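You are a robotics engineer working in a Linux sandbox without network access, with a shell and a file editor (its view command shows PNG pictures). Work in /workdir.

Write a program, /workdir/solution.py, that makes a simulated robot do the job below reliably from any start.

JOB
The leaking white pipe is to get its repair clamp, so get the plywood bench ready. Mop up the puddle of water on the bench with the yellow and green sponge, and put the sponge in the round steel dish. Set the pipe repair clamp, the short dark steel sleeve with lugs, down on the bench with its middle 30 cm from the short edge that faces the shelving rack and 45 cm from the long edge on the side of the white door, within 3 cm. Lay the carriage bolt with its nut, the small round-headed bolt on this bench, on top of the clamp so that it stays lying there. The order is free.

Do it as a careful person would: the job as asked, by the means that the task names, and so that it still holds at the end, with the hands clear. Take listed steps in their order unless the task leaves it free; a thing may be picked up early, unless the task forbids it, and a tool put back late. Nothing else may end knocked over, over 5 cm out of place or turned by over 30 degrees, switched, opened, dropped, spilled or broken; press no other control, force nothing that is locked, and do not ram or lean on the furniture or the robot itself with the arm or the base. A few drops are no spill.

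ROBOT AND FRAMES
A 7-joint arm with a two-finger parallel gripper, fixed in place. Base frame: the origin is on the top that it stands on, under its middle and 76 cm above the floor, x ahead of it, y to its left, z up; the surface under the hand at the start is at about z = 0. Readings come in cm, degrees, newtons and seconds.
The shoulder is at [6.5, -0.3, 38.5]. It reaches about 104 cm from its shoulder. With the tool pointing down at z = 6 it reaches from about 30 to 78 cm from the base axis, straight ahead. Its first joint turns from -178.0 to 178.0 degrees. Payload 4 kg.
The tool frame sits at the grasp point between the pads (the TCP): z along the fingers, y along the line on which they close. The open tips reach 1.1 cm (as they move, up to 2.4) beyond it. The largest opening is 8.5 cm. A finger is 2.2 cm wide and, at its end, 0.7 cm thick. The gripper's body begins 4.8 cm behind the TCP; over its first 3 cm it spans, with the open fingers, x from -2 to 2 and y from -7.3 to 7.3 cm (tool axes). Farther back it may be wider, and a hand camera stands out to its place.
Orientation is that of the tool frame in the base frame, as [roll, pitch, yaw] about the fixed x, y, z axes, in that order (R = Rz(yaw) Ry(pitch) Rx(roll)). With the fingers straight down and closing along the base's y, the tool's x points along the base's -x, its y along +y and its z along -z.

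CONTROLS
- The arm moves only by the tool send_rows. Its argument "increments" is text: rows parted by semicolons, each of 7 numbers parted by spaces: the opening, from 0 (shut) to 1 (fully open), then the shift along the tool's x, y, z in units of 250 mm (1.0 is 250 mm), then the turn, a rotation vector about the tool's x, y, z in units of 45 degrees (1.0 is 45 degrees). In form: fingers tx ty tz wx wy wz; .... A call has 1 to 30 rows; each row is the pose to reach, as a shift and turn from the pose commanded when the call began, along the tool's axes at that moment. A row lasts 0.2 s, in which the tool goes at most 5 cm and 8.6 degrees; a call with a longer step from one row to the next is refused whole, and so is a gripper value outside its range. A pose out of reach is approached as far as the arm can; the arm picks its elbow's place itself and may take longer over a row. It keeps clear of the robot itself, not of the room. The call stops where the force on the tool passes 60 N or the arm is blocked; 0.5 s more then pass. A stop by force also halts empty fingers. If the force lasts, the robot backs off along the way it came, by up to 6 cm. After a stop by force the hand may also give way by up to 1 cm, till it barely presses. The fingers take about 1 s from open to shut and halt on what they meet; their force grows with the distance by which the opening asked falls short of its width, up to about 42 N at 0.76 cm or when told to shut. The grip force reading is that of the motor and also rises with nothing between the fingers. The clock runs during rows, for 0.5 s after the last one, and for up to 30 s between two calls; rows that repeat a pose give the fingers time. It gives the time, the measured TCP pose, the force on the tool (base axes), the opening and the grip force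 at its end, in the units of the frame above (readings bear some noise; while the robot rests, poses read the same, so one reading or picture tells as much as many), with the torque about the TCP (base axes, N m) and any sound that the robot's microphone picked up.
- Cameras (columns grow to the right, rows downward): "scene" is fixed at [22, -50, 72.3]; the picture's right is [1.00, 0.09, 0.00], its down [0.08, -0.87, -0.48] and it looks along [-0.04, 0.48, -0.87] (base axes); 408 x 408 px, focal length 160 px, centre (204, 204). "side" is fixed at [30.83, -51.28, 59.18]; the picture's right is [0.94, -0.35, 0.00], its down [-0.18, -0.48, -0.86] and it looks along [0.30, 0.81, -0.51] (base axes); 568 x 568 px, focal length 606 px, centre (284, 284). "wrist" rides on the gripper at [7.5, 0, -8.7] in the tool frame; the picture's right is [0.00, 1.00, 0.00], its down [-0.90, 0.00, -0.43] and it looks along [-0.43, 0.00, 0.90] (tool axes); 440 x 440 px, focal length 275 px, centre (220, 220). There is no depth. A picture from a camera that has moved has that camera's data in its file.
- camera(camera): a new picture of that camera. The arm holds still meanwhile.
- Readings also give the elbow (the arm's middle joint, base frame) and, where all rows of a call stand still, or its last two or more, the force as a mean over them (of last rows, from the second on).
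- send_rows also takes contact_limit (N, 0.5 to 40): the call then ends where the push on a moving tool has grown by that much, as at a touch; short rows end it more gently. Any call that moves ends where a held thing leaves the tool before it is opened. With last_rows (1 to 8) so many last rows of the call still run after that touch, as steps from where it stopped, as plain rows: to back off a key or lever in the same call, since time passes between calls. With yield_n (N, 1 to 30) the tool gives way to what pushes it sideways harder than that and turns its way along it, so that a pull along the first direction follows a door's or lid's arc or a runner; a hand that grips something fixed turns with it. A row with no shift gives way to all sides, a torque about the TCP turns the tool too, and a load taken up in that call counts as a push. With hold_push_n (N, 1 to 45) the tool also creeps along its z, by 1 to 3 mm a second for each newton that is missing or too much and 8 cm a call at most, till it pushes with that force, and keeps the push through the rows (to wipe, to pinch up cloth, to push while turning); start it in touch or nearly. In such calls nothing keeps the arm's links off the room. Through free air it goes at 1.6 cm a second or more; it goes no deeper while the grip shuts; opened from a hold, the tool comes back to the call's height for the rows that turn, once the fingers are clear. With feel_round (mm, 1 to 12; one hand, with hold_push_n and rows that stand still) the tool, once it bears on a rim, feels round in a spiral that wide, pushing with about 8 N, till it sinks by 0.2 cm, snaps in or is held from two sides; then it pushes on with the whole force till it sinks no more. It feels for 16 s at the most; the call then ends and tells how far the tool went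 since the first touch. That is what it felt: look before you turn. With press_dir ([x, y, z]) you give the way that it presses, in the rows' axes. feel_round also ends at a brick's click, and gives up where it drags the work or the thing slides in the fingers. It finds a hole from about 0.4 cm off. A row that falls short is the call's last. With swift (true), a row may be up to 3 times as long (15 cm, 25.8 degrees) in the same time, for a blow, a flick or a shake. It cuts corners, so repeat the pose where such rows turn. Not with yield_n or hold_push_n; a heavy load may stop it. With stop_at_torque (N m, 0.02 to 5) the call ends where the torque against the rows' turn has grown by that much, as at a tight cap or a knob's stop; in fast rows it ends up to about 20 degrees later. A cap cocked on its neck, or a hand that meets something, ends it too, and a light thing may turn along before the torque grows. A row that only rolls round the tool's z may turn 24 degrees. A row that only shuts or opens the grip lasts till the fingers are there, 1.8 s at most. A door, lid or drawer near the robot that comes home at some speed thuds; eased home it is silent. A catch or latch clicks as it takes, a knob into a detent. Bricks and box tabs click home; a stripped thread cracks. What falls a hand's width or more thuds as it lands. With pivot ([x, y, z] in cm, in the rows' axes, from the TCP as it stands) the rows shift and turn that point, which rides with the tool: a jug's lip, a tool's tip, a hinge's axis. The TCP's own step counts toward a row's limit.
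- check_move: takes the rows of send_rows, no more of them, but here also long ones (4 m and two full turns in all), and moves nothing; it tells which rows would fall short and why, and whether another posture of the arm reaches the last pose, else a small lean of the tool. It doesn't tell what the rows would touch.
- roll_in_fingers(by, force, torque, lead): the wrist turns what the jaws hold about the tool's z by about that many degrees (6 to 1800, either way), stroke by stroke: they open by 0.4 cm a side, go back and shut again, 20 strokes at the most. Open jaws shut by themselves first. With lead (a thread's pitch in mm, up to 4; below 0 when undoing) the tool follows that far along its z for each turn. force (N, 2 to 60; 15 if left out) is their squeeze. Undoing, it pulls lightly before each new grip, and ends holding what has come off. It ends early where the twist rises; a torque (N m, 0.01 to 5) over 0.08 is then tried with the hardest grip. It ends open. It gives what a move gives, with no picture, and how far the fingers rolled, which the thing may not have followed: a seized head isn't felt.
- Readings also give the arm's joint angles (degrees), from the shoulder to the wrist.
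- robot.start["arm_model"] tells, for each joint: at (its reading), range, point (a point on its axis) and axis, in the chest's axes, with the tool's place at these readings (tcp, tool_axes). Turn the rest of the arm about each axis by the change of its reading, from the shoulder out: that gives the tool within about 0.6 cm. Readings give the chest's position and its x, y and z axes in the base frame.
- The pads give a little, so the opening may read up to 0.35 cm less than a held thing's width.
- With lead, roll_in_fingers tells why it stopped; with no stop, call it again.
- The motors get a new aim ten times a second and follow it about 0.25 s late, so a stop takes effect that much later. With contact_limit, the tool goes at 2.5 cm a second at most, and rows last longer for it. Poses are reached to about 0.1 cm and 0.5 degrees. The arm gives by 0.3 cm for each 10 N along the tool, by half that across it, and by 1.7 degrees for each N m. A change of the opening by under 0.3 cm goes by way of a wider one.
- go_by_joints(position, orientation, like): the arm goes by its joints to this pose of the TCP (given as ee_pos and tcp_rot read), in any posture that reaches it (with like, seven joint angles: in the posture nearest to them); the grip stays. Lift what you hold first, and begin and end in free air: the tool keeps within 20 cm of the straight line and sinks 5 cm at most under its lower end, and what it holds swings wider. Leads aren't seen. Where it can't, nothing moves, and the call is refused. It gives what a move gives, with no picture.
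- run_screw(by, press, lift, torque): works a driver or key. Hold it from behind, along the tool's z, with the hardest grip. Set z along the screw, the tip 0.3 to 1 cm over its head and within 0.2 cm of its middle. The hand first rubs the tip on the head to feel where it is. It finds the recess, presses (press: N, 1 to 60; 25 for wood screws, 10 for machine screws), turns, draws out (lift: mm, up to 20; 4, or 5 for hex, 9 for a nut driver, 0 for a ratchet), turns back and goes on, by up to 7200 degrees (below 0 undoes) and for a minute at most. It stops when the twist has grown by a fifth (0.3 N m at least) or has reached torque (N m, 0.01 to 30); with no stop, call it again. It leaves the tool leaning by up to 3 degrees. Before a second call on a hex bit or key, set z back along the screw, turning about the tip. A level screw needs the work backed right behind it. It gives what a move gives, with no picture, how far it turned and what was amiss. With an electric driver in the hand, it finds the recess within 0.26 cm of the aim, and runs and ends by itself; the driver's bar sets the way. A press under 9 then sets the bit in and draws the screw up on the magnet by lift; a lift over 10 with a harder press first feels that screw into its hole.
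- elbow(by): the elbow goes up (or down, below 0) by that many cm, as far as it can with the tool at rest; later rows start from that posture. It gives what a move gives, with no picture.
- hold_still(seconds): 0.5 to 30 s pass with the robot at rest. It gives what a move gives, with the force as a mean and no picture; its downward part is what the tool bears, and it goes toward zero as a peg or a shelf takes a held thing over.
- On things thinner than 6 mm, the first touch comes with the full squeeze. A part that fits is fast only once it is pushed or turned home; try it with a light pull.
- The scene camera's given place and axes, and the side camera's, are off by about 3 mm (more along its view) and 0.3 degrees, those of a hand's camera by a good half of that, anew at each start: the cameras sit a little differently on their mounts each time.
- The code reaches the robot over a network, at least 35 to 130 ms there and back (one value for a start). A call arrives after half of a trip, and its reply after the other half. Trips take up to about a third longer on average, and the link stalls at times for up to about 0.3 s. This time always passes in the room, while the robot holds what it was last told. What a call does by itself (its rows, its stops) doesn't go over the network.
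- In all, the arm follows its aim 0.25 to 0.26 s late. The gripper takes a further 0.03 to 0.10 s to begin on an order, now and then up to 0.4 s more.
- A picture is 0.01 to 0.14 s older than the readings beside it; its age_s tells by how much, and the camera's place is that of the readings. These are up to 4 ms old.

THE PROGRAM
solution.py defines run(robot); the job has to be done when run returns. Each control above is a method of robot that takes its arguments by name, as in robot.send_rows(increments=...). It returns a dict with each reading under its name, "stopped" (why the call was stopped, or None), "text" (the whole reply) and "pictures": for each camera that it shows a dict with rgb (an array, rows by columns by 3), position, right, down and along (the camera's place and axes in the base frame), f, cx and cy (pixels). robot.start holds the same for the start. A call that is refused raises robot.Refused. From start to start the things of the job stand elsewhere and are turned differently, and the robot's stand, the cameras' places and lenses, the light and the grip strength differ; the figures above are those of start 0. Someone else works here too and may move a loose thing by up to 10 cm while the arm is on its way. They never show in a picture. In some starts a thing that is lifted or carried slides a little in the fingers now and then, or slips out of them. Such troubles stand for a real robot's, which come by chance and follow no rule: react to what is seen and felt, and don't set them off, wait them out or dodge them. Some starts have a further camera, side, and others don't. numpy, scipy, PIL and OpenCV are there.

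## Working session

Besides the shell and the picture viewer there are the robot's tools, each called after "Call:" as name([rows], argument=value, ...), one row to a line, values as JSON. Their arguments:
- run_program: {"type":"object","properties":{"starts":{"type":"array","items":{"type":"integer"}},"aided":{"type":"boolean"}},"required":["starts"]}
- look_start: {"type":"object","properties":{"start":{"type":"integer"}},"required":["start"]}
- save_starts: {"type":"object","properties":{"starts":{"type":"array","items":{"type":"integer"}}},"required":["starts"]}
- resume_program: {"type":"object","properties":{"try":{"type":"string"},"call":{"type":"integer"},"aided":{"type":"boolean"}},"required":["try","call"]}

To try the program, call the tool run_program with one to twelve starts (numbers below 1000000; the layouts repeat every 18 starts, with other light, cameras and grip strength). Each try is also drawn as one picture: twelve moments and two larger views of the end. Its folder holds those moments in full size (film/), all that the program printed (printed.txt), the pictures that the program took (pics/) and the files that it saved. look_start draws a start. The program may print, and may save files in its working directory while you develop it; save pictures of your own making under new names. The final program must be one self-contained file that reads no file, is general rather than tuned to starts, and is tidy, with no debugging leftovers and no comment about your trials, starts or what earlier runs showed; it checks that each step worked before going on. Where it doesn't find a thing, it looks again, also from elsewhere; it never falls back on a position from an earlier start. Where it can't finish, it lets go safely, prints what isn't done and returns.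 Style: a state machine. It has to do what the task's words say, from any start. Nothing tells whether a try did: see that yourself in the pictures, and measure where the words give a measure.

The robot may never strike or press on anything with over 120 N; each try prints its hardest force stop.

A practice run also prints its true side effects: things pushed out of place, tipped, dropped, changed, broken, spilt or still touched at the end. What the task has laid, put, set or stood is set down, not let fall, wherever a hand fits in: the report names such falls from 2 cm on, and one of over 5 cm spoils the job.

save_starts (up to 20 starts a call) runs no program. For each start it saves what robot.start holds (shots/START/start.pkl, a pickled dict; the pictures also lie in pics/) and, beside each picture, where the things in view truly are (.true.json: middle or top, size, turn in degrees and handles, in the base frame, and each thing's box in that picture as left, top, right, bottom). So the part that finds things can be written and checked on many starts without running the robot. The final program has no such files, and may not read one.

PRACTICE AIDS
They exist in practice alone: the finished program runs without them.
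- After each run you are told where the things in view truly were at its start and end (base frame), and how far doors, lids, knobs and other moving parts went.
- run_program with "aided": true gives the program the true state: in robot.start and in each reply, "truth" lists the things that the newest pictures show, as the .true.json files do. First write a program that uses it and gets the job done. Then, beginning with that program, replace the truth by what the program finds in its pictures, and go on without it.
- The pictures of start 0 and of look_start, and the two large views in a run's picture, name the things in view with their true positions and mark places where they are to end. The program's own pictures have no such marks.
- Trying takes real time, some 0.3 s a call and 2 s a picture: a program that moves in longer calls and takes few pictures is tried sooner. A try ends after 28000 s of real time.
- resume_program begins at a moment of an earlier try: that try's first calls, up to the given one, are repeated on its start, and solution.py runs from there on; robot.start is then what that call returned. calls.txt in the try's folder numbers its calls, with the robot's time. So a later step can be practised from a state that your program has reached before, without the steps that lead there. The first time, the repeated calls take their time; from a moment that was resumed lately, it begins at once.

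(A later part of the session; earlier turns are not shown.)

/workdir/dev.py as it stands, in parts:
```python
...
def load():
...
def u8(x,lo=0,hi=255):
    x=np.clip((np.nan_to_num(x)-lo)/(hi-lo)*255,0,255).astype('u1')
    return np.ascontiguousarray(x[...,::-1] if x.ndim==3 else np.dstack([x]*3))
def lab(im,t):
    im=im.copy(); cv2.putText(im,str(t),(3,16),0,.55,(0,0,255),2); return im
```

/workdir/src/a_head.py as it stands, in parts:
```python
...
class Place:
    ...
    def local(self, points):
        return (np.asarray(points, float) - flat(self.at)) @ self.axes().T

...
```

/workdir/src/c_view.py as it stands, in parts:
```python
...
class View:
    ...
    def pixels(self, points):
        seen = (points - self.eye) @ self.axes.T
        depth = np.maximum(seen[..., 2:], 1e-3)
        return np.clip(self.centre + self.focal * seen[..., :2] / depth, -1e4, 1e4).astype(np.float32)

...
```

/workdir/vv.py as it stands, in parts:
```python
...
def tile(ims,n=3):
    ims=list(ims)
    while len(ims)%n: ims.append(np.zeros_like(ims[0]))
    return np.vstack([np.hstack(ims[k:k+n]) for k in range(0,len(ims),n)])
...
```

View /workdir/v/t.png

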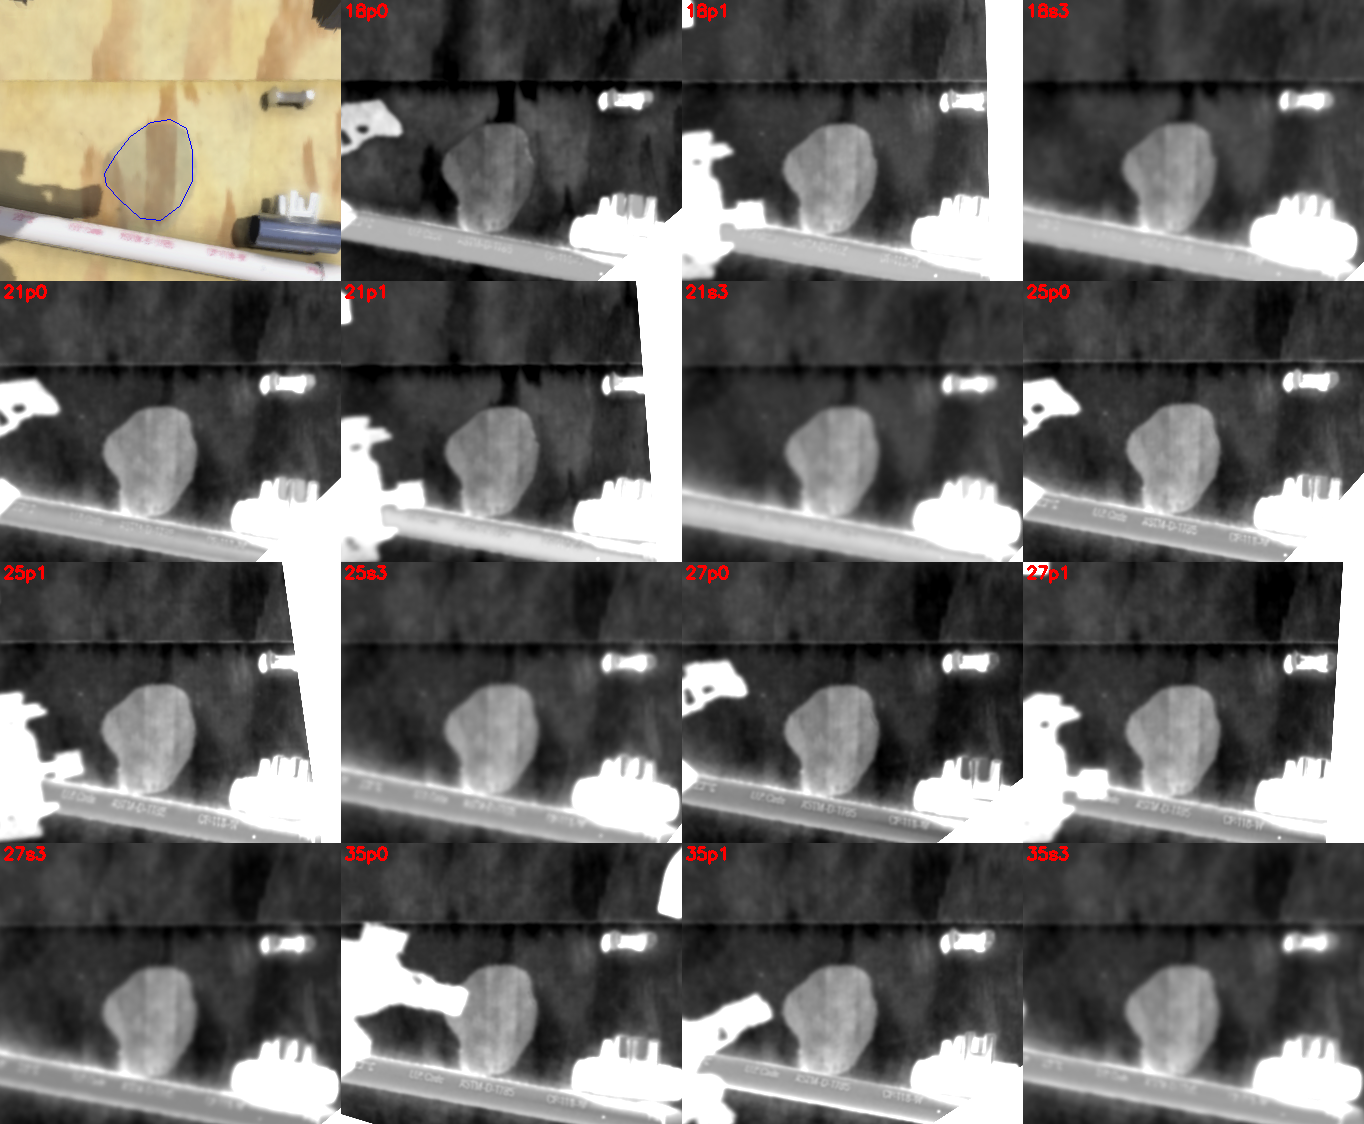

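```bash
cd /workdir && ls -la . src runs && cat src/a_head.py src/b_arm.py src/c_view.py
```

```text
.:
total 112
drwxr-xr-x  8 agent agent  4096 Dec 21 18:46 .
drwxr-xr-x 22 root  root   4096 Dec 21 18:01 ..
-rw-r--r--  1 agent agent  1313 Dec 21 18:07 bf.py
-rw-r--r--  1 agent agent   815 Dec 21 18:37 d1.py
-rw-r--r--  1 agent agent  1677 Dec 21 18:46 d2.py
-rw-r--r--  1 agent agent   928 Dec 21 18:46 dev.py
-rw-r--r--  1 agent agent   359 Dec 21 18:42 dv.py
-rw-r--r--  1 agent agent   874 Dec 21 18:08 e1.py
-rw-r--r--  1 agent agent  1263 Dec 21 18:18 e2.py
-rw-r--r--  1 agent agent  1420 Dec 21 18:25 e3.py
-rw-r--r--  1 agent agent  2052 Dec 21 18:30 e4.py
-rw-r--r--  1 agent agent  1678 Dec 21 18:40 e5.py
-rw-r--r--  1 agent agent   560 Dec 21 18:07 mont.py
drwxr-xr-x  2 agent agent  4096 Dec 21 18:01 pics
drwxr-xr-x 26 agent agent  4096 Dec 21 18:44 runs
drwxr-xr-x 20 agent agent  4096 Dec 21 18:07 shots
-rw-r--r--  1 agent agent   489 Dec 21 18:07 show.py
-rw-r--r--  1 agent agent 14283 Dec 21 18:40 solution.py
drwxr-xr-x  2 agent agent  4096 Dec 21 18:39 src
drwxr-xr-x  3 agent agent  4096 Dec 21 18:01 start0
-rw-r--r--  1 agent agent  2005 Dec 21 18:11 tri.py
drwxr-xr-x  2 agent agent  4096 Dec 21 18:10 v
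-rw-r--r--  1 agent agent   636 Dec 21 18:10 vv.py
-rw-r--r--  1 agent agent  3432 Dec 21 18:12 xl.py

runs:
total 104
drwxr-xr-x 26 agent agent 4096 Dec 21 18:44 .
drwxr-xr-x  8 agent agent 4096 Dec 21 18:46 ..
drwxr-xr-x  4 agent agent 4096 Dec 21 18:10 002_start15
drwxr-xr-x  4 agent agent 4096 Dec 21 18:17 003_start15
drwxr-xr-x  4 agent agent 4096 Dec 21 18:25 004_start15
drwxr-xr-x  4 agent agent 4096 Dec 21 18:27 005_start15
drwxr-xr-x  4 agent agent 4096 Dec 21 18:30 006_start15
drwxr-xr-x  4 agent agent 4096 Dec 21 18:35 007_start15
drwxr-xr-x  4 agent agent 4096 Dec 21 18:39 008_start20
drwxr-xr-x  4 agent agent 4096 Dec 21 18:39 008_start31
drwxr-xr-x  4 agent agent 4096 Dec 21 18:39 008_start35
drwxr-xr-x  4 agent agent 4096 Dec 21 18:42 009_start20
drwxr-xr-x  4 agent agent 4096 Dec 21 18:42 009_start31
drwxr-xr-x  4 agent agent 4096 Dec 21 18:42 009_start35
drwxr-xr-x  4 agent agent 4096 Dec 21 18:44 010_start18
drwxr-xr-x  4 agent agent 4096 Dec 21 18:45 010_start19
drwxr-xr-x  4 agent agent 4096 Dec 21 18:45 010_start21
drwxr-xr-x  4 agent agent 4096 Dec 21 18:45 010_start22
drwxr-xr-x  4 agent agent 4096 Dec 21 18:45 010_start23
drwxr-xr-x  4 agent agent 4096 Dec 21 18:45 010_start24
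drwxr-xr-x  4 agent agent 4096 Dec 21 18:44 010_start25
drwxr-xr-x  4 agent agent 4096 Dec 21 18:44 010_start26
drwxr-xr-x  4 agent agent 4096 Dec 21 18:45 010_start27
drwxr-xr-x  4 agent agent 4096 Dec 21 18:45 010_start29
drwxr-xr-x  4 agent agent 4096 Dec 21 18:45 010_start30
drwxr-xr-x  4 agent agent 4096 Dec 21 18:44 010_start34

src:
total 24
drwxr-xr-x 2 agent agent 4096 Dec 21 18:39 .
drwxr-xr-x 8 agent agent 4096 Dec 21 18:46 ..
-rw-r--r-- 1 agent agent 3622 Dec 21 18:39 a_head.py
-rw-r--r-- 1 agent agent 7900 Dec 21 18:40 b_arm.py
-rw-r--r-- 1 agent agent 1083 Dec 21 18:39 c_view.py
"""Gets the plywood bench ready for the pipe repair.

The robot mops up the puddle, puts the sponge in the dish, sets the clamp down at
its measured place and lays the carriage bolt on top of it. The job is a state
machine (class Job): each state looks, acts, checks and names the next state.

Lengths are in cm and angles in degrees, in the robot's base frame; the bench top
is the plane z = 0.
"""
from dataclasses import dataclass, replace
from itertools import product

import cv2
import numpy as np
from scipy import ndimage, sparse
from scipy.sparse.csgraph import dijkstra
from scipy.spatial.transform import Rotation

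UP = np.array([0.0, 0.0, 1.0])


class Trouble(Exception):
    """A step did not work out; the state machine decides how to go on."""


# ------------------------------------------------------------------ geometry

def wrap(angle):
    return (angle + 180.0) % 360.0 - 180.0


def unit(angle):
    """The level unit vector that points at this angle."""
    return np.array([np.cos(np.radians(angle)), np.sin(np.radians(angle)), 0.0])


def bearing(vector):
    return float(np.degrees(np.arctan2(vector[1], vector[0])))


def flat(point, z=0.0):
    return np.array([point[0], point[1], z], float)


def apart(a, b):
    """Level distance between two points."""
    return float(np.hypot(a[0] - b[0], a[1] - b[1]))


@dataclass(frozen=True)
class Place:
    """A point on the bench top with a direction; serves as a local frame."""
    at: np.ndarray
    angle: float = 0.0
    score: float = 0.0

    def point(self, ahead, left=0.0, z=0.0):
        return flat(self.at, z) + ahead * unit(self.angle) + left * unit(self.angle + 90)

    def world(self, points):
        return flat(self.at) + np.asarray(points, float) @ self.axes()

    def local(self, points):
        return (np.asarray(points, float) - flat(self.at)) @ self.axes().T

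    def axes(self):
        return np.array([unit(self.angle), unit(self.angle + 90), UP])


class Grid:
    """Square cells over a rectangle of a Place: columns run ahead, rows to the left."""

    def __init__(self, place, ahead, left, cell):
        self.place, self.cell = place, cell
        self.corner = np.array([ahead[0], left[0]], float)
        self.ahead, self.left = np.meshgrid(np.arange(ahead[0], ahead[1] + cell / 2, cell),
                                            np.arange(left[0], left[1] + cell / 2, cell))
        self.shape = self.ahead.shape
        self.points = place.world(np.dstack([self.ahead, self.left, np.zeros(self.shape)]))

    @classmethod
    def around(cls, place, half, cell):
        return cls(place, (-half, half), (-half, half), cell)

    def point(self, column, row):
        return self.place.point(*(self.corner + self.cell * np.array([column, row])))

    def cells(self, points):
        """Column and row (not rounded) of these points."""
        return (self.place.local(points)[..., :2] - self.corner) / self.cell

    def index(self, point):
        column, row = np.round(self.cells(point)).astype(int)
        return np.clip(row, 0, self.shape[0] - 1), np.clip(column, 0, self.shape[1] - 1)

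    def disc(self, radius):
        size = 2 * max(1, round(radius / self.cell)) + 1
        return cv2.getStructuringElement(cv2.MORPH_ELLIPSE, (size, size))

    def grow(self, layer, radius):
        grown = cv2.dilate(layer.astype(np.float32), self.disc(radius))
        return grown.astype(layer.dtype)

    def shrink(self, mask, radius):
        return ~self.grow(~mask, radius)

    def distance(self, point):
        return np.hypot(self.points[..., 0] - point[0], self.points[..., 1] - point[1])


# ----------------------------------------------------------------------- arm

SHOULDER = np.array([6.0, 0.0, 38.5])
HAND_LENGTH = 30.95                     # wrist centre to TCP
WRIST_RANGE = (25.5, 72.3)              # usable distance from shoulder to wrist centre
FULL_OPENING = 8.5
CAMERA_MOUNT = np.array([7.5, 0.0, -8.7])
CAMERA_LEAN = 25.5                      # the hand camera looks back at the fingers by this much
FINGERS_DOWN = np.diag([1.0, -1.0, -1.0])


def azimuth(point):
    return bearing(point - SHOULDER)


def tool_axes(heading, pitch=0.0, roll=0.0):
    """Fingers down, camera toward the heading; pitch leans the fingertips that way."""
    return Rotation.from_euler("ZYX", [heading, -pitch, roll], degrees=True).as_matrix() @ FINGERS_DOWN


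def tip_reach(opening):
    """How far the fingertips stand out beyond the TCP at this opening."""
    return np.sqrt(5.71 ** 2 - (opening / 2 - 0.54) ** 2) - 3.24


def tip_depth(axes, openings):
    """How far the lowest fingertip corner gets below the TCP over these openings."""
    slope = np.abs(axes[2])
    return max(1.1 * slope[0] + (w / 2 + 0.7) * slope[1] + tip_reach(w) * slope[2] for w in openings)


@dataclass(frozen=True)
class Pose:
    at: np.ndarray
    axes: np.ndarray

    @property
    def heading(self):
        return bearing(self.axes[:, 0])

    def shifted(self, shift):
        return Pose(self.at + shift, self.axes)

    def turn_to(self, other):
        return Rotation.from_matrix(self.axes.T @ other.axes).as_rotvec(degrees=True)

    def stretch(self):
        return float(np.linalg.norm(self.at - HAND_LENGTH * self.axes[:, 2] - SHOULDER))

    def in_reach(self):
        return WRIST_RANGE[0] <= self.stretch() <= WRIST_RANGE[1]

    def leaned_into_reach(self):
        """This pose, leaned outward or inward as little as the arm needs."""
        sign = 1 if self.stretch() > WRIST_RANGE[1] else -1
        for lean in np.arange(0, 45, 0.25):
            turn = Rotation.from_rotvec(sign * lean * unit(azimuth(self.at) - 90), degrees=True)
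            pose = Pose(self.at, turn.as_matrix() @ self.axes)
            if pose.in_reach():
                return pose
        return self


class Arm:
    """Moves the tool through poses in the base frame and keeps the last readings."""

    def __init__(self, robot):
        self.robot = robot
        self.note(robot.start)
        self.opening = min(self.width, FULL_OPENING)

    def note(self, reply):
        self.reply = reply
        axes = Rotation.from_euler("xyz", reply["tcp_rot"], degrees=True).as_matrix()
        self.pose = Pose(np.array(reply["ee_pos"], float), axes)
        self.width = reply["grip_width"]
        return reply

    def look(self, camera="wrist"):
        picture = self.robot.camera(camera=camera)["pictures"][camera]
        return View(picture, self.pose if camera == "wrist" else None, self.width)

    def wait(self, seconds):
        self.note(self.robot.hold_still(seconds=seconds))

    def send(self, poses, **options):
        """Runs one row for each pose; tells why the arm stopped, or None."""
        for first in range(0, len(poses), 30):
            rows = [[self.opening / FULL_OPENING, *(self.pose.axes.T @ (pose.at - self.pose.at) / 25),
                     *(self.pose.turn_to(pose) / 45)] for pose in poses[first:first + 30]]
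            text = "; ".join(" ".join(f"{value:.5f}" for value in row) for row in rows)
            stopped = self.note(self.robot.send_rows(increments=text, **options))["stopped"]
            if stopped:
                return stopped
        return None

    def rows_through(self, poses, step):
        """Even steps of at most `step` cm and 7.5 degrees along straight lines through the poses."""
        knots = [self.pose, *poses]
        spans = [max(np.linalg.norm(b.at - a.at) / step, np.linalg.norm(a.turn_to(b)) / 7.5, 1e-6)
                 for a, b in zip(knots, knots[1:])]
        marks = np.concatenate([[0], np.cumsum(spans)])
        rows = []
        for mark in np.linspace(0, marks[-1], int(np.ceil(marks[-1])) + 1)[1:]:
            k = min(np.searchsorted(marks, mark) - 1, len(spans) - 1)
            a, b, share = knots[k], knots[k + 1], (mark - marks[k]) / spans[k]
            turn = Rotation.from_rotvec(share * a.turn_to(b), degrees=True).as_matrix()
            rows.append(Pose(a.at + share * (b.at - a.at), a.axes @ turn))
        return rows

    def move(self, *poses, step=4.0, **options):
        """A free move; raises Trouble if it is stopped or falls short."""
        stopped = self.send(self.rows_through(poses, step), **options)
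        if stopped:
            raise Trouble(f"the arm was stopped: {stopped}")
        if np.linalg.norm(self.pose.at - poses[-1].at) > 2.0:
            raise Trouble("the arm fell short of its aim")

    def settle(self, pose):
        """Takes out what a longer move has left over."""
        if np.linalg.norm(self.pose.at - pose.at) > 0.1 or np.linalg.norm(self.pose.turn_to(pose)) > 0.7:
            self.move(pose)

    def feel(self, pose, force, step=0.3):
        """Moves gently toward the pose; tells whether a touch ended the move."""
        return self.send(self.rows_through([pose], step), contact_limit=force) is not None

    def grip(self, opening):
        self.opening = float(np.clip(opening, 0.0, FULL_OPENING))
        self.send([self.pose] * 2)

    def rise_to(self, z):
        if self.pose.at[2] < z - 0.2:
            self.move(Pose(flat(self.pose.at, z), self.pose.axes).leaned_into_reach())

    def along(self, points, goal):
        """Poses at the points that turn the hand to the goal's axes, the way the wrist allows."""
        def attitude(pose):
            turn = Rotation.from_euler("z", -azimuth(pose.at), degrees=True).as_matrix()
            return Rotation.from_matrix(turn @ pose.axes @ FINGERS_DOWN).as_euler("ZYX", degrees=True)

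        first, last = attitude(self.pose), attitude(goal)
        joints = self.reply["joint angles"]
        twist = joints[6] + joints[4] * np.cos(np.radians(joints[5]))
        first[0] = twist + wrap(first[0] - twist)
        poses = []
        for point, share in zip(points, np.linspace(0, 1, len(points) + 1)[1:]):
            swing, nod, roll = first + share * (last - first)
            poses.append(Pose(point, tool_axes(azimuth(point) + swing, -nod, roll)).leaned_into_reach())
        return poses

    def travel(self, goal, floor):
        """Goes round the robot's own base to the goal, with the TCP above `floor` on the way."""
        self.rise_to(floor)
        ends = [np.array([azimuth(p), apart(p, SHOULDER), max(p[2], floor)]) for p in (self.pose.at, goal.at)]
        points = [flat(SHOULDER, z) + radius * unit(angle) for angle, radius, z in np.linspace(*ends, 41)[1:]]
        self.move(*self.along(points, goal), goal)


def camera_pose(target, height, swing=0.0, slant=0.0):
    """A hand pose that shows the target from `height` above the bench, clear of the fingers.

    The camera stands `slant` degrees off the vertical, on the side of its heading, which is
    `swing` degrees off the radial; both give way to what the arm can reach.
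    """
    best = None
    for swung, extra in product((swing, swing / 2, 0.0), range(-50, 51, 5)):
        heading = azimuth(target) + swung
        axes = tool_axes(heading, CAMERA_LEAN - 13 - slant - extra)
        eye = flat(target, height) + height * np.tan(np.radians(slant + extra)) * unit(heading)
        pose = Pose(eye - axes @ CAMERA_MOUNT, axes)
        wrist = pose.at - HAND_LENGTH * axes[:, 2]
        cost = abs(extra) + 0.3 * abs(swung - swing)
        if 30 < pose.stretch() < 71 and apart(wrist, SHOULDER) > 27 and abs(azimuth(wrist)) < 135:
            if best is None or cost < best[0]:
                best = cost, pose
    if best is None:
        raise Trouble("no pose of the arm shows that spot")
    return best[1]


# -------------------------------------------------------------------- vision

class View:
    """One picture with its camera."""

    def __init__(self, picture, hand=None, width=FULL_OPENING):
        self.rgb = np.asarray(picture["rgb"], np.float32)
        self.eye = np.array(picture["position"], float)
        self.axes = np.array([picture["right"], picture["down"], picture["along"]], float)
        self.focal = picture["f"]
        self.centre = np.array([picture["cx"], picture["cy"]]) - 0.5
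        self.hand, self.width = hand, width

    def pixels(self, points):
        seen = (points - self.eye) @ self.axes.T
        depth = np.maximum(seen[..., 2:], 1e-3)
        return np.clip(self.centre + self.focal * seen[..., :2] / depth, -1e4, 1e4).astype(np.float32)

    def sample(self, layer, points, outside=0.0):
        """What an image-sized layer holds where these points show."""
        return cv2.remap(layer.astype(np.float32), self.pixels(points), None, cv2.INTER_LINEAR,
                         borderMode=cv2.BORDER_CONSTANT, borderValue=(outside,) * 3)
```

```bash
cd /workdir && cat dev.py vv.py bf.py e5.py
```

```text
import glob,pickle,os,sys
exec(''.join(open(f).read() for f in sorted(glob.glob('/workdir/src/[a-f]_*.py'))))
from vv import tile
def load():
    D={}
    for f in sorted(glob.glob('/workdir/runs/0[01]*/data.pkl')):
        d=pickle.load(open(f,'rb')); n=int(f.split('start')[1].split('/')[0])
        T={t['name']:t for v in d.values() for t in v['truth']}
        b=T['plywood bench top']
        V={k:View(v['pic'],Pose(v['at'],v['axes']) if k!='scene' else None,v['width']) for k,v in d.items() if k!='start'}
        V['scene0']=View(d['start']['pictures']['scene'])
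        D[n]=(V,T,Place(np.array(b['top']),b['yaw']+180))
    return dict(sorted(D.items()))
def u8(x,lo=0,hi=255):
    x=np.clip((np.nan_to_num(x)-lo)/(hi-lo)*255,0,255).astype('u1')
    return np.ascontiguousarray(x[...,::-1] if x.ndim==3 else np.dstack([x]*3))
def lab(im,t):
    im=im.copy(); cv2.putText(im,str(t),(3,16),0,.55,(0,0,255),2); return im
import sys,pickle,cv2,numpy as np
def tile(ims,n=3):
    ims=list(ims)
    while len(ims)%n: ims.append(np.zeros_like(ims[0]))
    return np.vstack([np.hstack(ims[k:k+n]) for k in range(0,len(ims),n)])
if __name__=='__main__':
    d,crop,size=sys.argv[1],int(sys.argv[2]),int(sys.argv[3]); ims=[]
    for n in sys.argv[4:]:
        im=pickle.load(open(f'{d}/{n}.pkl','rb'))['rgb'][...,::-1].copy()
        h=im.shape[0]//2
        im=cv2.resize(im[h-crop//2:h+crop//2,h-crop//2:h+crop//2],(size,size),interpolation=cv2.INTER_CUBIC)
        cv2.putText(im,n,(5,25),0,0.8,(0,0,255),2); ims.append(im)
    cv2.imwrite('v/t.png',tile(ims))
import pickle,json,numpy as np,cv2
def truth(i):
    d={}
    for c in ['scene','side','wrist']:
        try:
            for x in json.load(open(f'shots/{i}/pics/000_{c}.true.json'))['things']: d[x['name']]=x
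        except FileNotFoundError: pass
    return d
def frame(i):
    b=truth(i)['plywood bench top']; a=np.radians(b['yaw'])
    u=-np.array([np.cos(a),np.sin(a)]); v=np.array([-u[1],u[0]])
    return np.array(b['top'][:2]),u,v
if __name__=='__main__':
  for i in range(18):
    t=truth(i); o,u,v=frame(i)
    f=lambda p:np.round([(np.array(p[:2])-o)@u,(np.array(p[:2])-o)@v],1)
    c=np.array(t['sponge']['corners']); e=c[2]-c[1]
    print(i,'base',f([0,0]),'sponge',f(t['sponge']['centre']),round(np.hypot(*t['sponge']['centre'][:2])),'yaw',round(np.degrees(np.arctan2(e[:2]@v,e[:2]@u))%180),np.linalg.norm(e).round(1),np.linalg.norm(c[1]-c[0]).round(1),'dish',f(t['steel parts dish']['centre']),round(np.hypot(*t['steel parts dish']['centre'][:2])),'clamp',f(t['pipe repair clamp']['centre']),round(np.hypot(*t['pipe repair clamp']['centre'][:2])),'bolt',f(t['carriage bolt']['centre']))
  o,u,v=frame(0); print(f([73.5,28.3]), (np.array([73.5,28.3])-o)@u,(np.array([73.5,28.3])-o)@v)
  t=truth(6);o,u,v=frame(6)
  for k,x in t.items():
      if 'centre' in x: print(k,f(x['centre']),x.get('size'))
import pickle
def run(robot):
    a=Arm(robot); T={t['name']:t for t in robot.start['truth']}
    b=T['plywood bench top']; B=Place(np.array(b['top']),b['yaw']+180)
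    out={'start':{k:v for k,v in robot.start.items()}}
    def shot(n,cam='wrist'):
        r=robot.camera(camera=cam); out[n]=dict(pic=r['pictures'][cam],at=a.pose.at,axes=a.pose.axes,width=a.width,truth=r['truth'],q=a.reply['joint angles'])
    def go(n,pose,floor=12):
        try: a.travel(pose,floor); shot(n)
        except Trouble as e: print(n,e,a.reply['joint angles'])
    for k,(u,v) in enumerate([(12,-2),(52,0),(52,-32),(15,-32)]):
        t=B.point(u,v)
        if apart(t,SHOULDER)<30: t=flat(SHOULDER)+30*unit(azimuth(t))
        go(f's{k}',camera_pose(t,52),20)
    shot('scene','scene')
    pud=B.point(16,-38)
    for k,(sw,sl) in enumerate([(0,0),(50,12),(-50,12)]):
        go(f'p{k}',camera_pose(pud,32,sw,sl))
    c=Place(flat(T['pipe repair clamp']['centre']),T['pipe repair clamp']['yaw']+90)
    go('c0',camera_pose(c.at,22))
    for p in range(0,40,2):
        pose=Pose(c.point(-2.25,0,2.75),tool_axes(c.angle,p))
        if pose.in_reach(): break
    a.grip(5.5); go('c1',pose.shifted(-7*pose.axes[:,2]),9)
    bo=Place(flat(T['carriage bolt']['centre']),B.angle)
    go('b0',camera_pose(bo.at,22))
    a.grip(3.2); go('b1',Pose(bo.point(0,0,9),tool_axes(bo.angle,3)),9)
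    a.grip(8.5); a.rise_to(14)
    go('g0',camera_pose(flat(T['sponge']['centre']),26))
    go('d0',camera_pose(flat(T['steel parts dish']['centre']),30))
    pickle.dump(out,open('data.pkl','wb'))
    print({k:(int(v['q'][2]),int(v['q'][4]),int(v['q'][6])) for k,v in out.items() if k in ('s0','p2','c1','d0')})
```

```bash
cd /workdir && cat d1.py d2.py dv.py && python dv.py runs/010_start22 && python - <<'E'
from dev import *
D=load()
V,T,B=D[22]
for k,t in T.items(): print(k,{a:(np.round(b,1).tolist() if not isinstance(b,(str,dict)) else b) for a,b in t.items() if a in('centre','size','yaw','top')}, np.round(B.local(np.array(t.get('centre',t.get('top')))),1))
E
```

```text
import pickle,numpy as np,cv2
from vv import tile
from bf import frame,truth
def ortho(p,X):
    X=X-p['position']; z=X@p['along']; z=np.where(z>1,z,np.nan)
    u=np.nan_to_num(X@p['right']/z*p['f']+p['cx']-.5,nan=-9).astype('f4'); v=np.nan_to_num(X@p['down']/z*p['f']+p['cy']-.5,nan=-9).astype('f4')
    return cv2.remap(p['rgb'],u,v,cv2.INTER_LINEAR)
ims=[]
for i in range(18):
    s=pickle.load(open(f'shots/{i}/start.pkl','rb')); o,u,v=frame(i)
    U,V=np.meshgrid(np.arange(-95,95,.4),np.arange(35,-67,-.4))
    X=np.dstack([o[0]+U*u[0]+V*v[0],o[1]+U*u[1]+V*v[1],0*U])
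    im=ortho(s['pictures']['scene'],X)[...,::-1].copy()
    cv2.rectangle(im,(int(19/.4),int(12/.4)),(int(171/.4),int(90/.4)),(0,0,255),1); cv2.putText(im,str(i),(5,20),0,.7,(0,0,255),2)
    ims.append(im)
cv2.imwrite('v/t.png',tile(ims,3))
from dev import *
D=load()
acc=[]
for n,(V,T,B) in D.items():
    g=Grid(B,(0,34),(-50,-22),0.1); v=V['p2']; im=v.sample(v.rgb,g.points); acc.append(im/np.median(im.reshape(-1,3),0))
m=np.median(acc,0)*[220,200,150]
L=np.log(cv2.GaussianBlur(m,(0,0),1.5)+1); L-=np.median(L.reshape(-1,3),0)
w=-2.2*L[...,0]+1.0*L[...,1]+0.5*L[...,2]
poly=np.array([(10.4,-39.3),(11.5,-37.5),(13,-35.6),(15,-34.2),(17,-33.9),(18.6,-34.8),(19.2,-37),(19.2,-40),(18,-42.5),(16,-44),(14,-43.8),(12,-42),(10.6,-40.5)])
P=np.round((poly-[0,-50])/.1).astype('i4'); mask=cv2.fillPoly(np.zeros(g.shape,'u1'),[P],1)>0
a=u8(m); cv2.polylines(a,[P],True,(255,0,0))
pos=g.shrink(mask,.6); neg=~g.grow(mask,.8)&(g.left>-42+(10-g.ahead)*.17)&(g.ahead<22)
X1=[];X0=[]
for n,(V,T,B) in D.items():
    g=Grid(B,(0,34),(-50,-22),0.1)
    for k in ('p0','p1','p2','s3'):
        v=V[k]; im=v.sample(cv2.GaussianBlur(v.rgb,(0,0),1),g.points); L=np.log(im+4); ok=im[...,0]>0.62*np.percentile(im[...,0],80); L-=np.median(L[neg&ok],0)
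        X1.append(L[pos&ok][::17]);X0.append(L[neg&ok][::17])
X1=np.vstack(X1);X0=np.vstack(X0)
w=np.linalg.solve(np.cov(X1.T)+np.cov(X0.T),X1.mean(0)-X0.mean(0)); w/=w@(X1.mean(0)-X0.mean(0))
print(w,X1.mean(0),X0.mean(0),(X1@w).std(),(X0@w).std(),np.percentile(X1@w,[1,5,50,95]),np.percentile(X0@w,[5,50,95,99]))
ims=[]
for n in (18,21,25,27,35):
  V,T,B=D[n]; g=Grid(B,(0,34),(-50,-22),0.1)
  for k in ('p0','p1','s3'):
        v=V[k]; im=v.sample(cv2.GaussianBlur(v.rgb,(0,0),1),g.points); L=np.log(im+4); ok=im[...,0]>0.62*np.percentile(im[...,0],80); L-=np.median(L[neg&ok],0)
        ims.append(lab(u8(L@w,-.5,2)[::-1],f'{n}{k}'))
cv2.imwrite('v/t.png',tile([a[::-1]]+ims,4))
import sys,pickle,cv2,numpy as np
from vv import tile
d=pickle.load(open(sys.argv[1]+'/data.pkl','rb')); ims=[]
for n,v in d.items():
    if n in('start','scene'): continue
    im=cv2.resize(v['pic']['rgb'][...,::-1].copy(),(360,360),interpolation=cv2.INTER_AREA); cv2.putText(im,n,(5,25),0,0.8,(0,0,255),2); ims.append(im)
cv2.imwrite('v/t.png',tile(ims,5))
sponge {'centre': [68.8, 49.6, 1.6]} [52.7 -3.6  1.6]
steel parts dish {'centre': [52.2, 21.8, 2.1], 'size': [15.0, 14.6, 4.2], 'yaw': 12.0} [ 21.3 -11.5   2.1]
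pipe repair clamp {'centre': [80.5, 3.9, 0.5], 'size': [7.6, 5.5, 1.5], 'yaw': -141.0} [ 28.6 -44.2   0.5]
plywood bench top {'top': [29.0, 14.9, 0.0], 'size': [144.0, 42.0], 'yaw': -135.0} [0. 0. 0.]
carriage bolt {'centre': [71.9, 12.5, 0.9], 'size': [2.0, 2.0, 4.3], 'yaw': -135.0} [ 28.6 -32.    0.9]
3/8 inch hex nut {'centre': [73.0, 13.7, 0.7], 'size': [1.4, 1.7, 0.8], 'yaw': -135.0} [ 30.3 -32.    0.7]
capped plastic pipe {'centre': [66.4, -11.7, 1.7], 'size': [3.4, 3.4, 52.1], 'yaw': -55.0} [  7.6 -45.3   1.7]
pipe repair clamp sprung half {'centre': [80.9, 3.4, 3.0]} [ 28.6 -44.8   3. ]
deep 9/16 inch socket {'centre': [81.5, 17.7, 3.2], 'size': [1.9, 1.9, 6.4], 'yaw': -123.0} [ 39.1 -35.1   3.2]
short 5/8 inch socket {'centre': [84.8, 22.3, 4.2], 'size': [2.1, 2.1, 3.0], 'yaw': -135.0} [ 44.7 -34.2   4.2]
ratchet square drive {'centre': [84.8, 22.3, 2.8]} [ 44.7 -34.2   2.8]
wrench sliding jaw {'centre': [86.6, 15.0, 0.6]} [ 40.8 -40.7   0.6]
hose connector release collar {'centre': [45.7, -26.0, 1.7]} [-17.1 -40.7   1.7]
hose quick connector {'centre': [44.5, -26.8, 1.7], 'size': [2.8, 2.8, 5.3], 'yaw': -56.0} [-18.5 -40.4   1.7]
wrench thumb screw {'centre': [88.3, 16.4, 0.5]} [ 43.  -40.9   0.5]
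ratchet wrench {'centre': [91.7, 21.7, 1.1], 'size': [17.5, 3.6, 2.3], 'yaw': -5.0} [ 49.1 -39.5   1.1]
adjustable wrench {'centre': [92.2, 16.3, 0.5], 'size': [15.2, 4.1, 1.1], 'yaw': 177.0} [ 45.7 -43.7   0.5]
orange bucket {'centre': [64.6, -10.0, -20.7], 'size': [30.6, 29.6, 36.8], 'yaw': -173.0} [  7.6 -42.8 -20.7]
ratchet reversing lever {'centre': [87.1, 21.9, 0.4]} [ 46.  -36.1   0.4]
```

View /workdir/v/t.png

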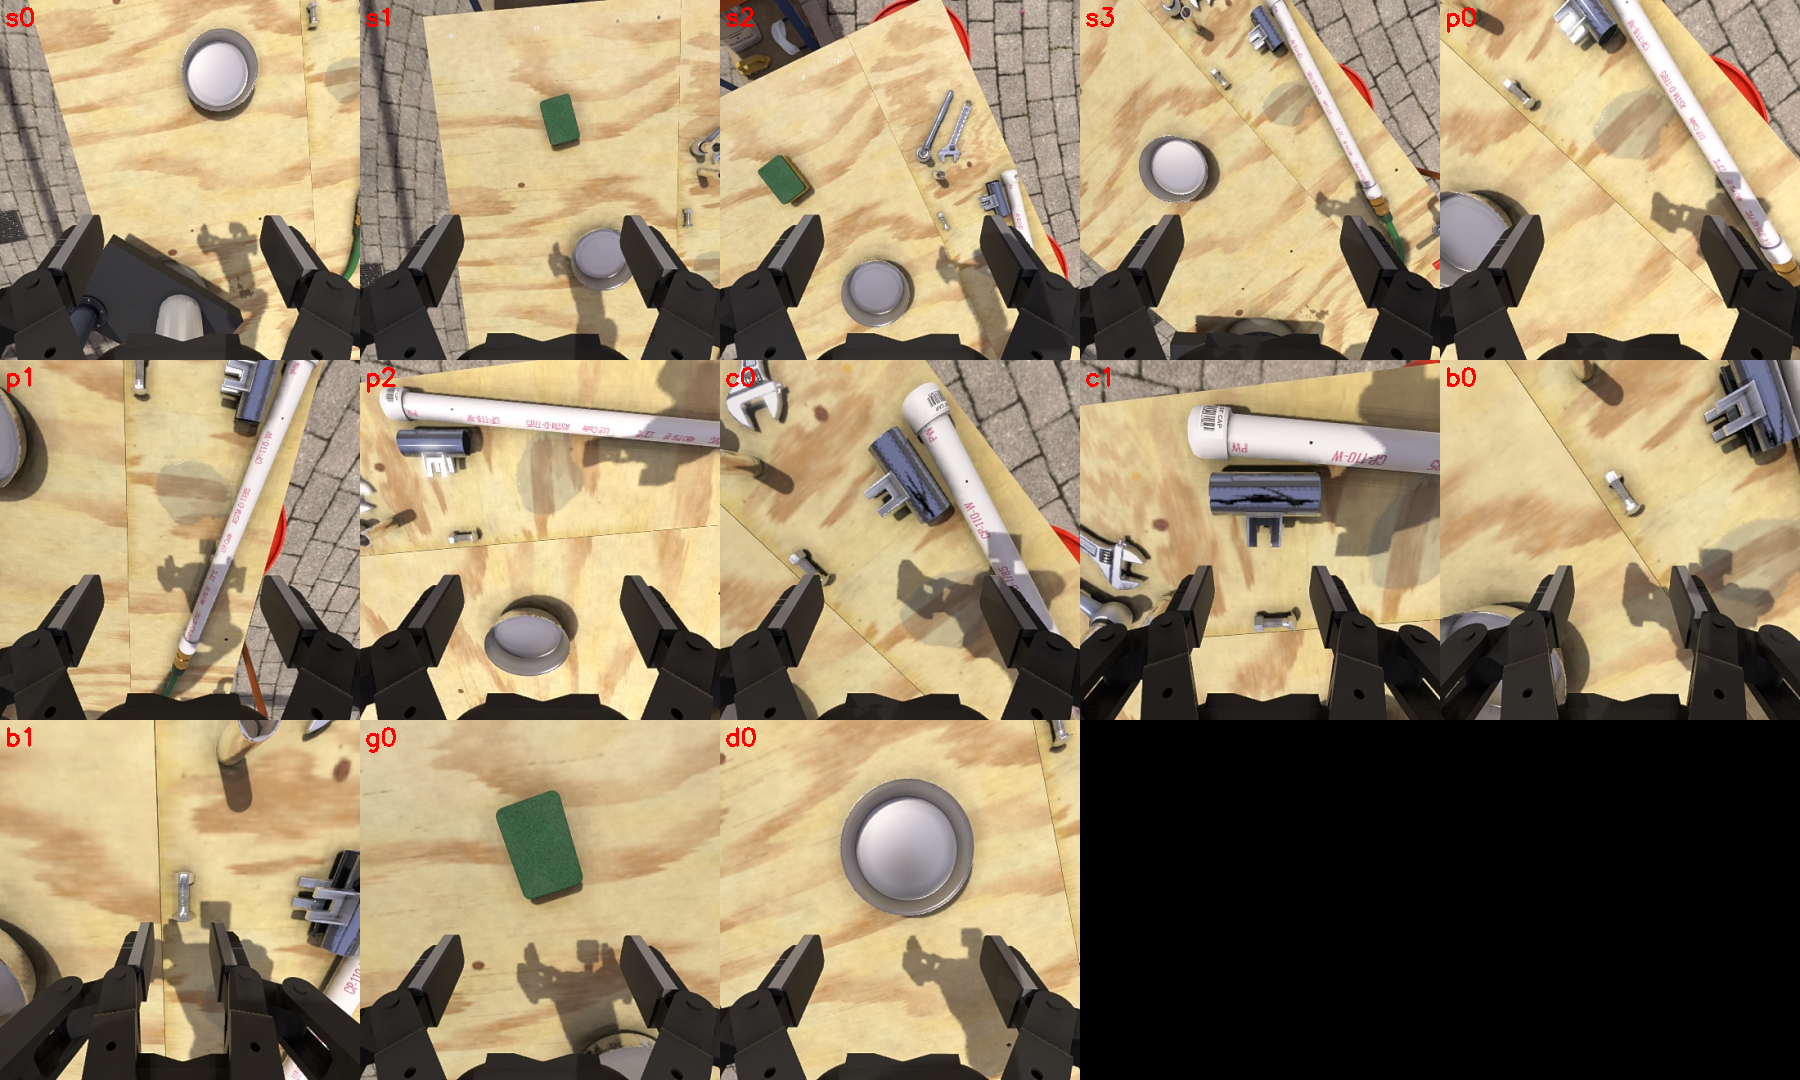

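```bash
cd /workdir && cat > d3.py <<'E'
from dev import *
D=load()
key=sys.argv[1]; name={'c':'pipe repair clamp','b':'carriage bolt'}[key[0]]; half=int(sys.argv[2])
ims=[]
for n,(V,T,B) in D.items():
    v=V[key]; c=v.pixels(np.array(T[name]['centre'])+[0,0,1 if key[0]=='c' else 0]).astype(int)
    L=np.log(cv2.GaussianBlur(v.rgb,(0,0),.7)+4)
    s=L[...,2]-1.5*L[...,1]+.5*L[...,0]
    wood=(L[...,0]-L[...,2]>.2)&(v.rgb[...,0]>120)
    m=np.median(s[wood])
    cr=lambda x:cv2.resize(cv2.getRectSubPix(x,(2*half,2*half),tuple(map(float,c))),(290,290),interpolation=cv2.INTER_CUBIC)
    ims+= [lab(cr(u8(v.rgb)),f'{n} {m:.2f}'),cr(u8(s-m,-.1,.5))]
cv2.imwrite('v/t.png',tile(ims,6))
E
python d3.py c1 95
```

```text
(no output)
```

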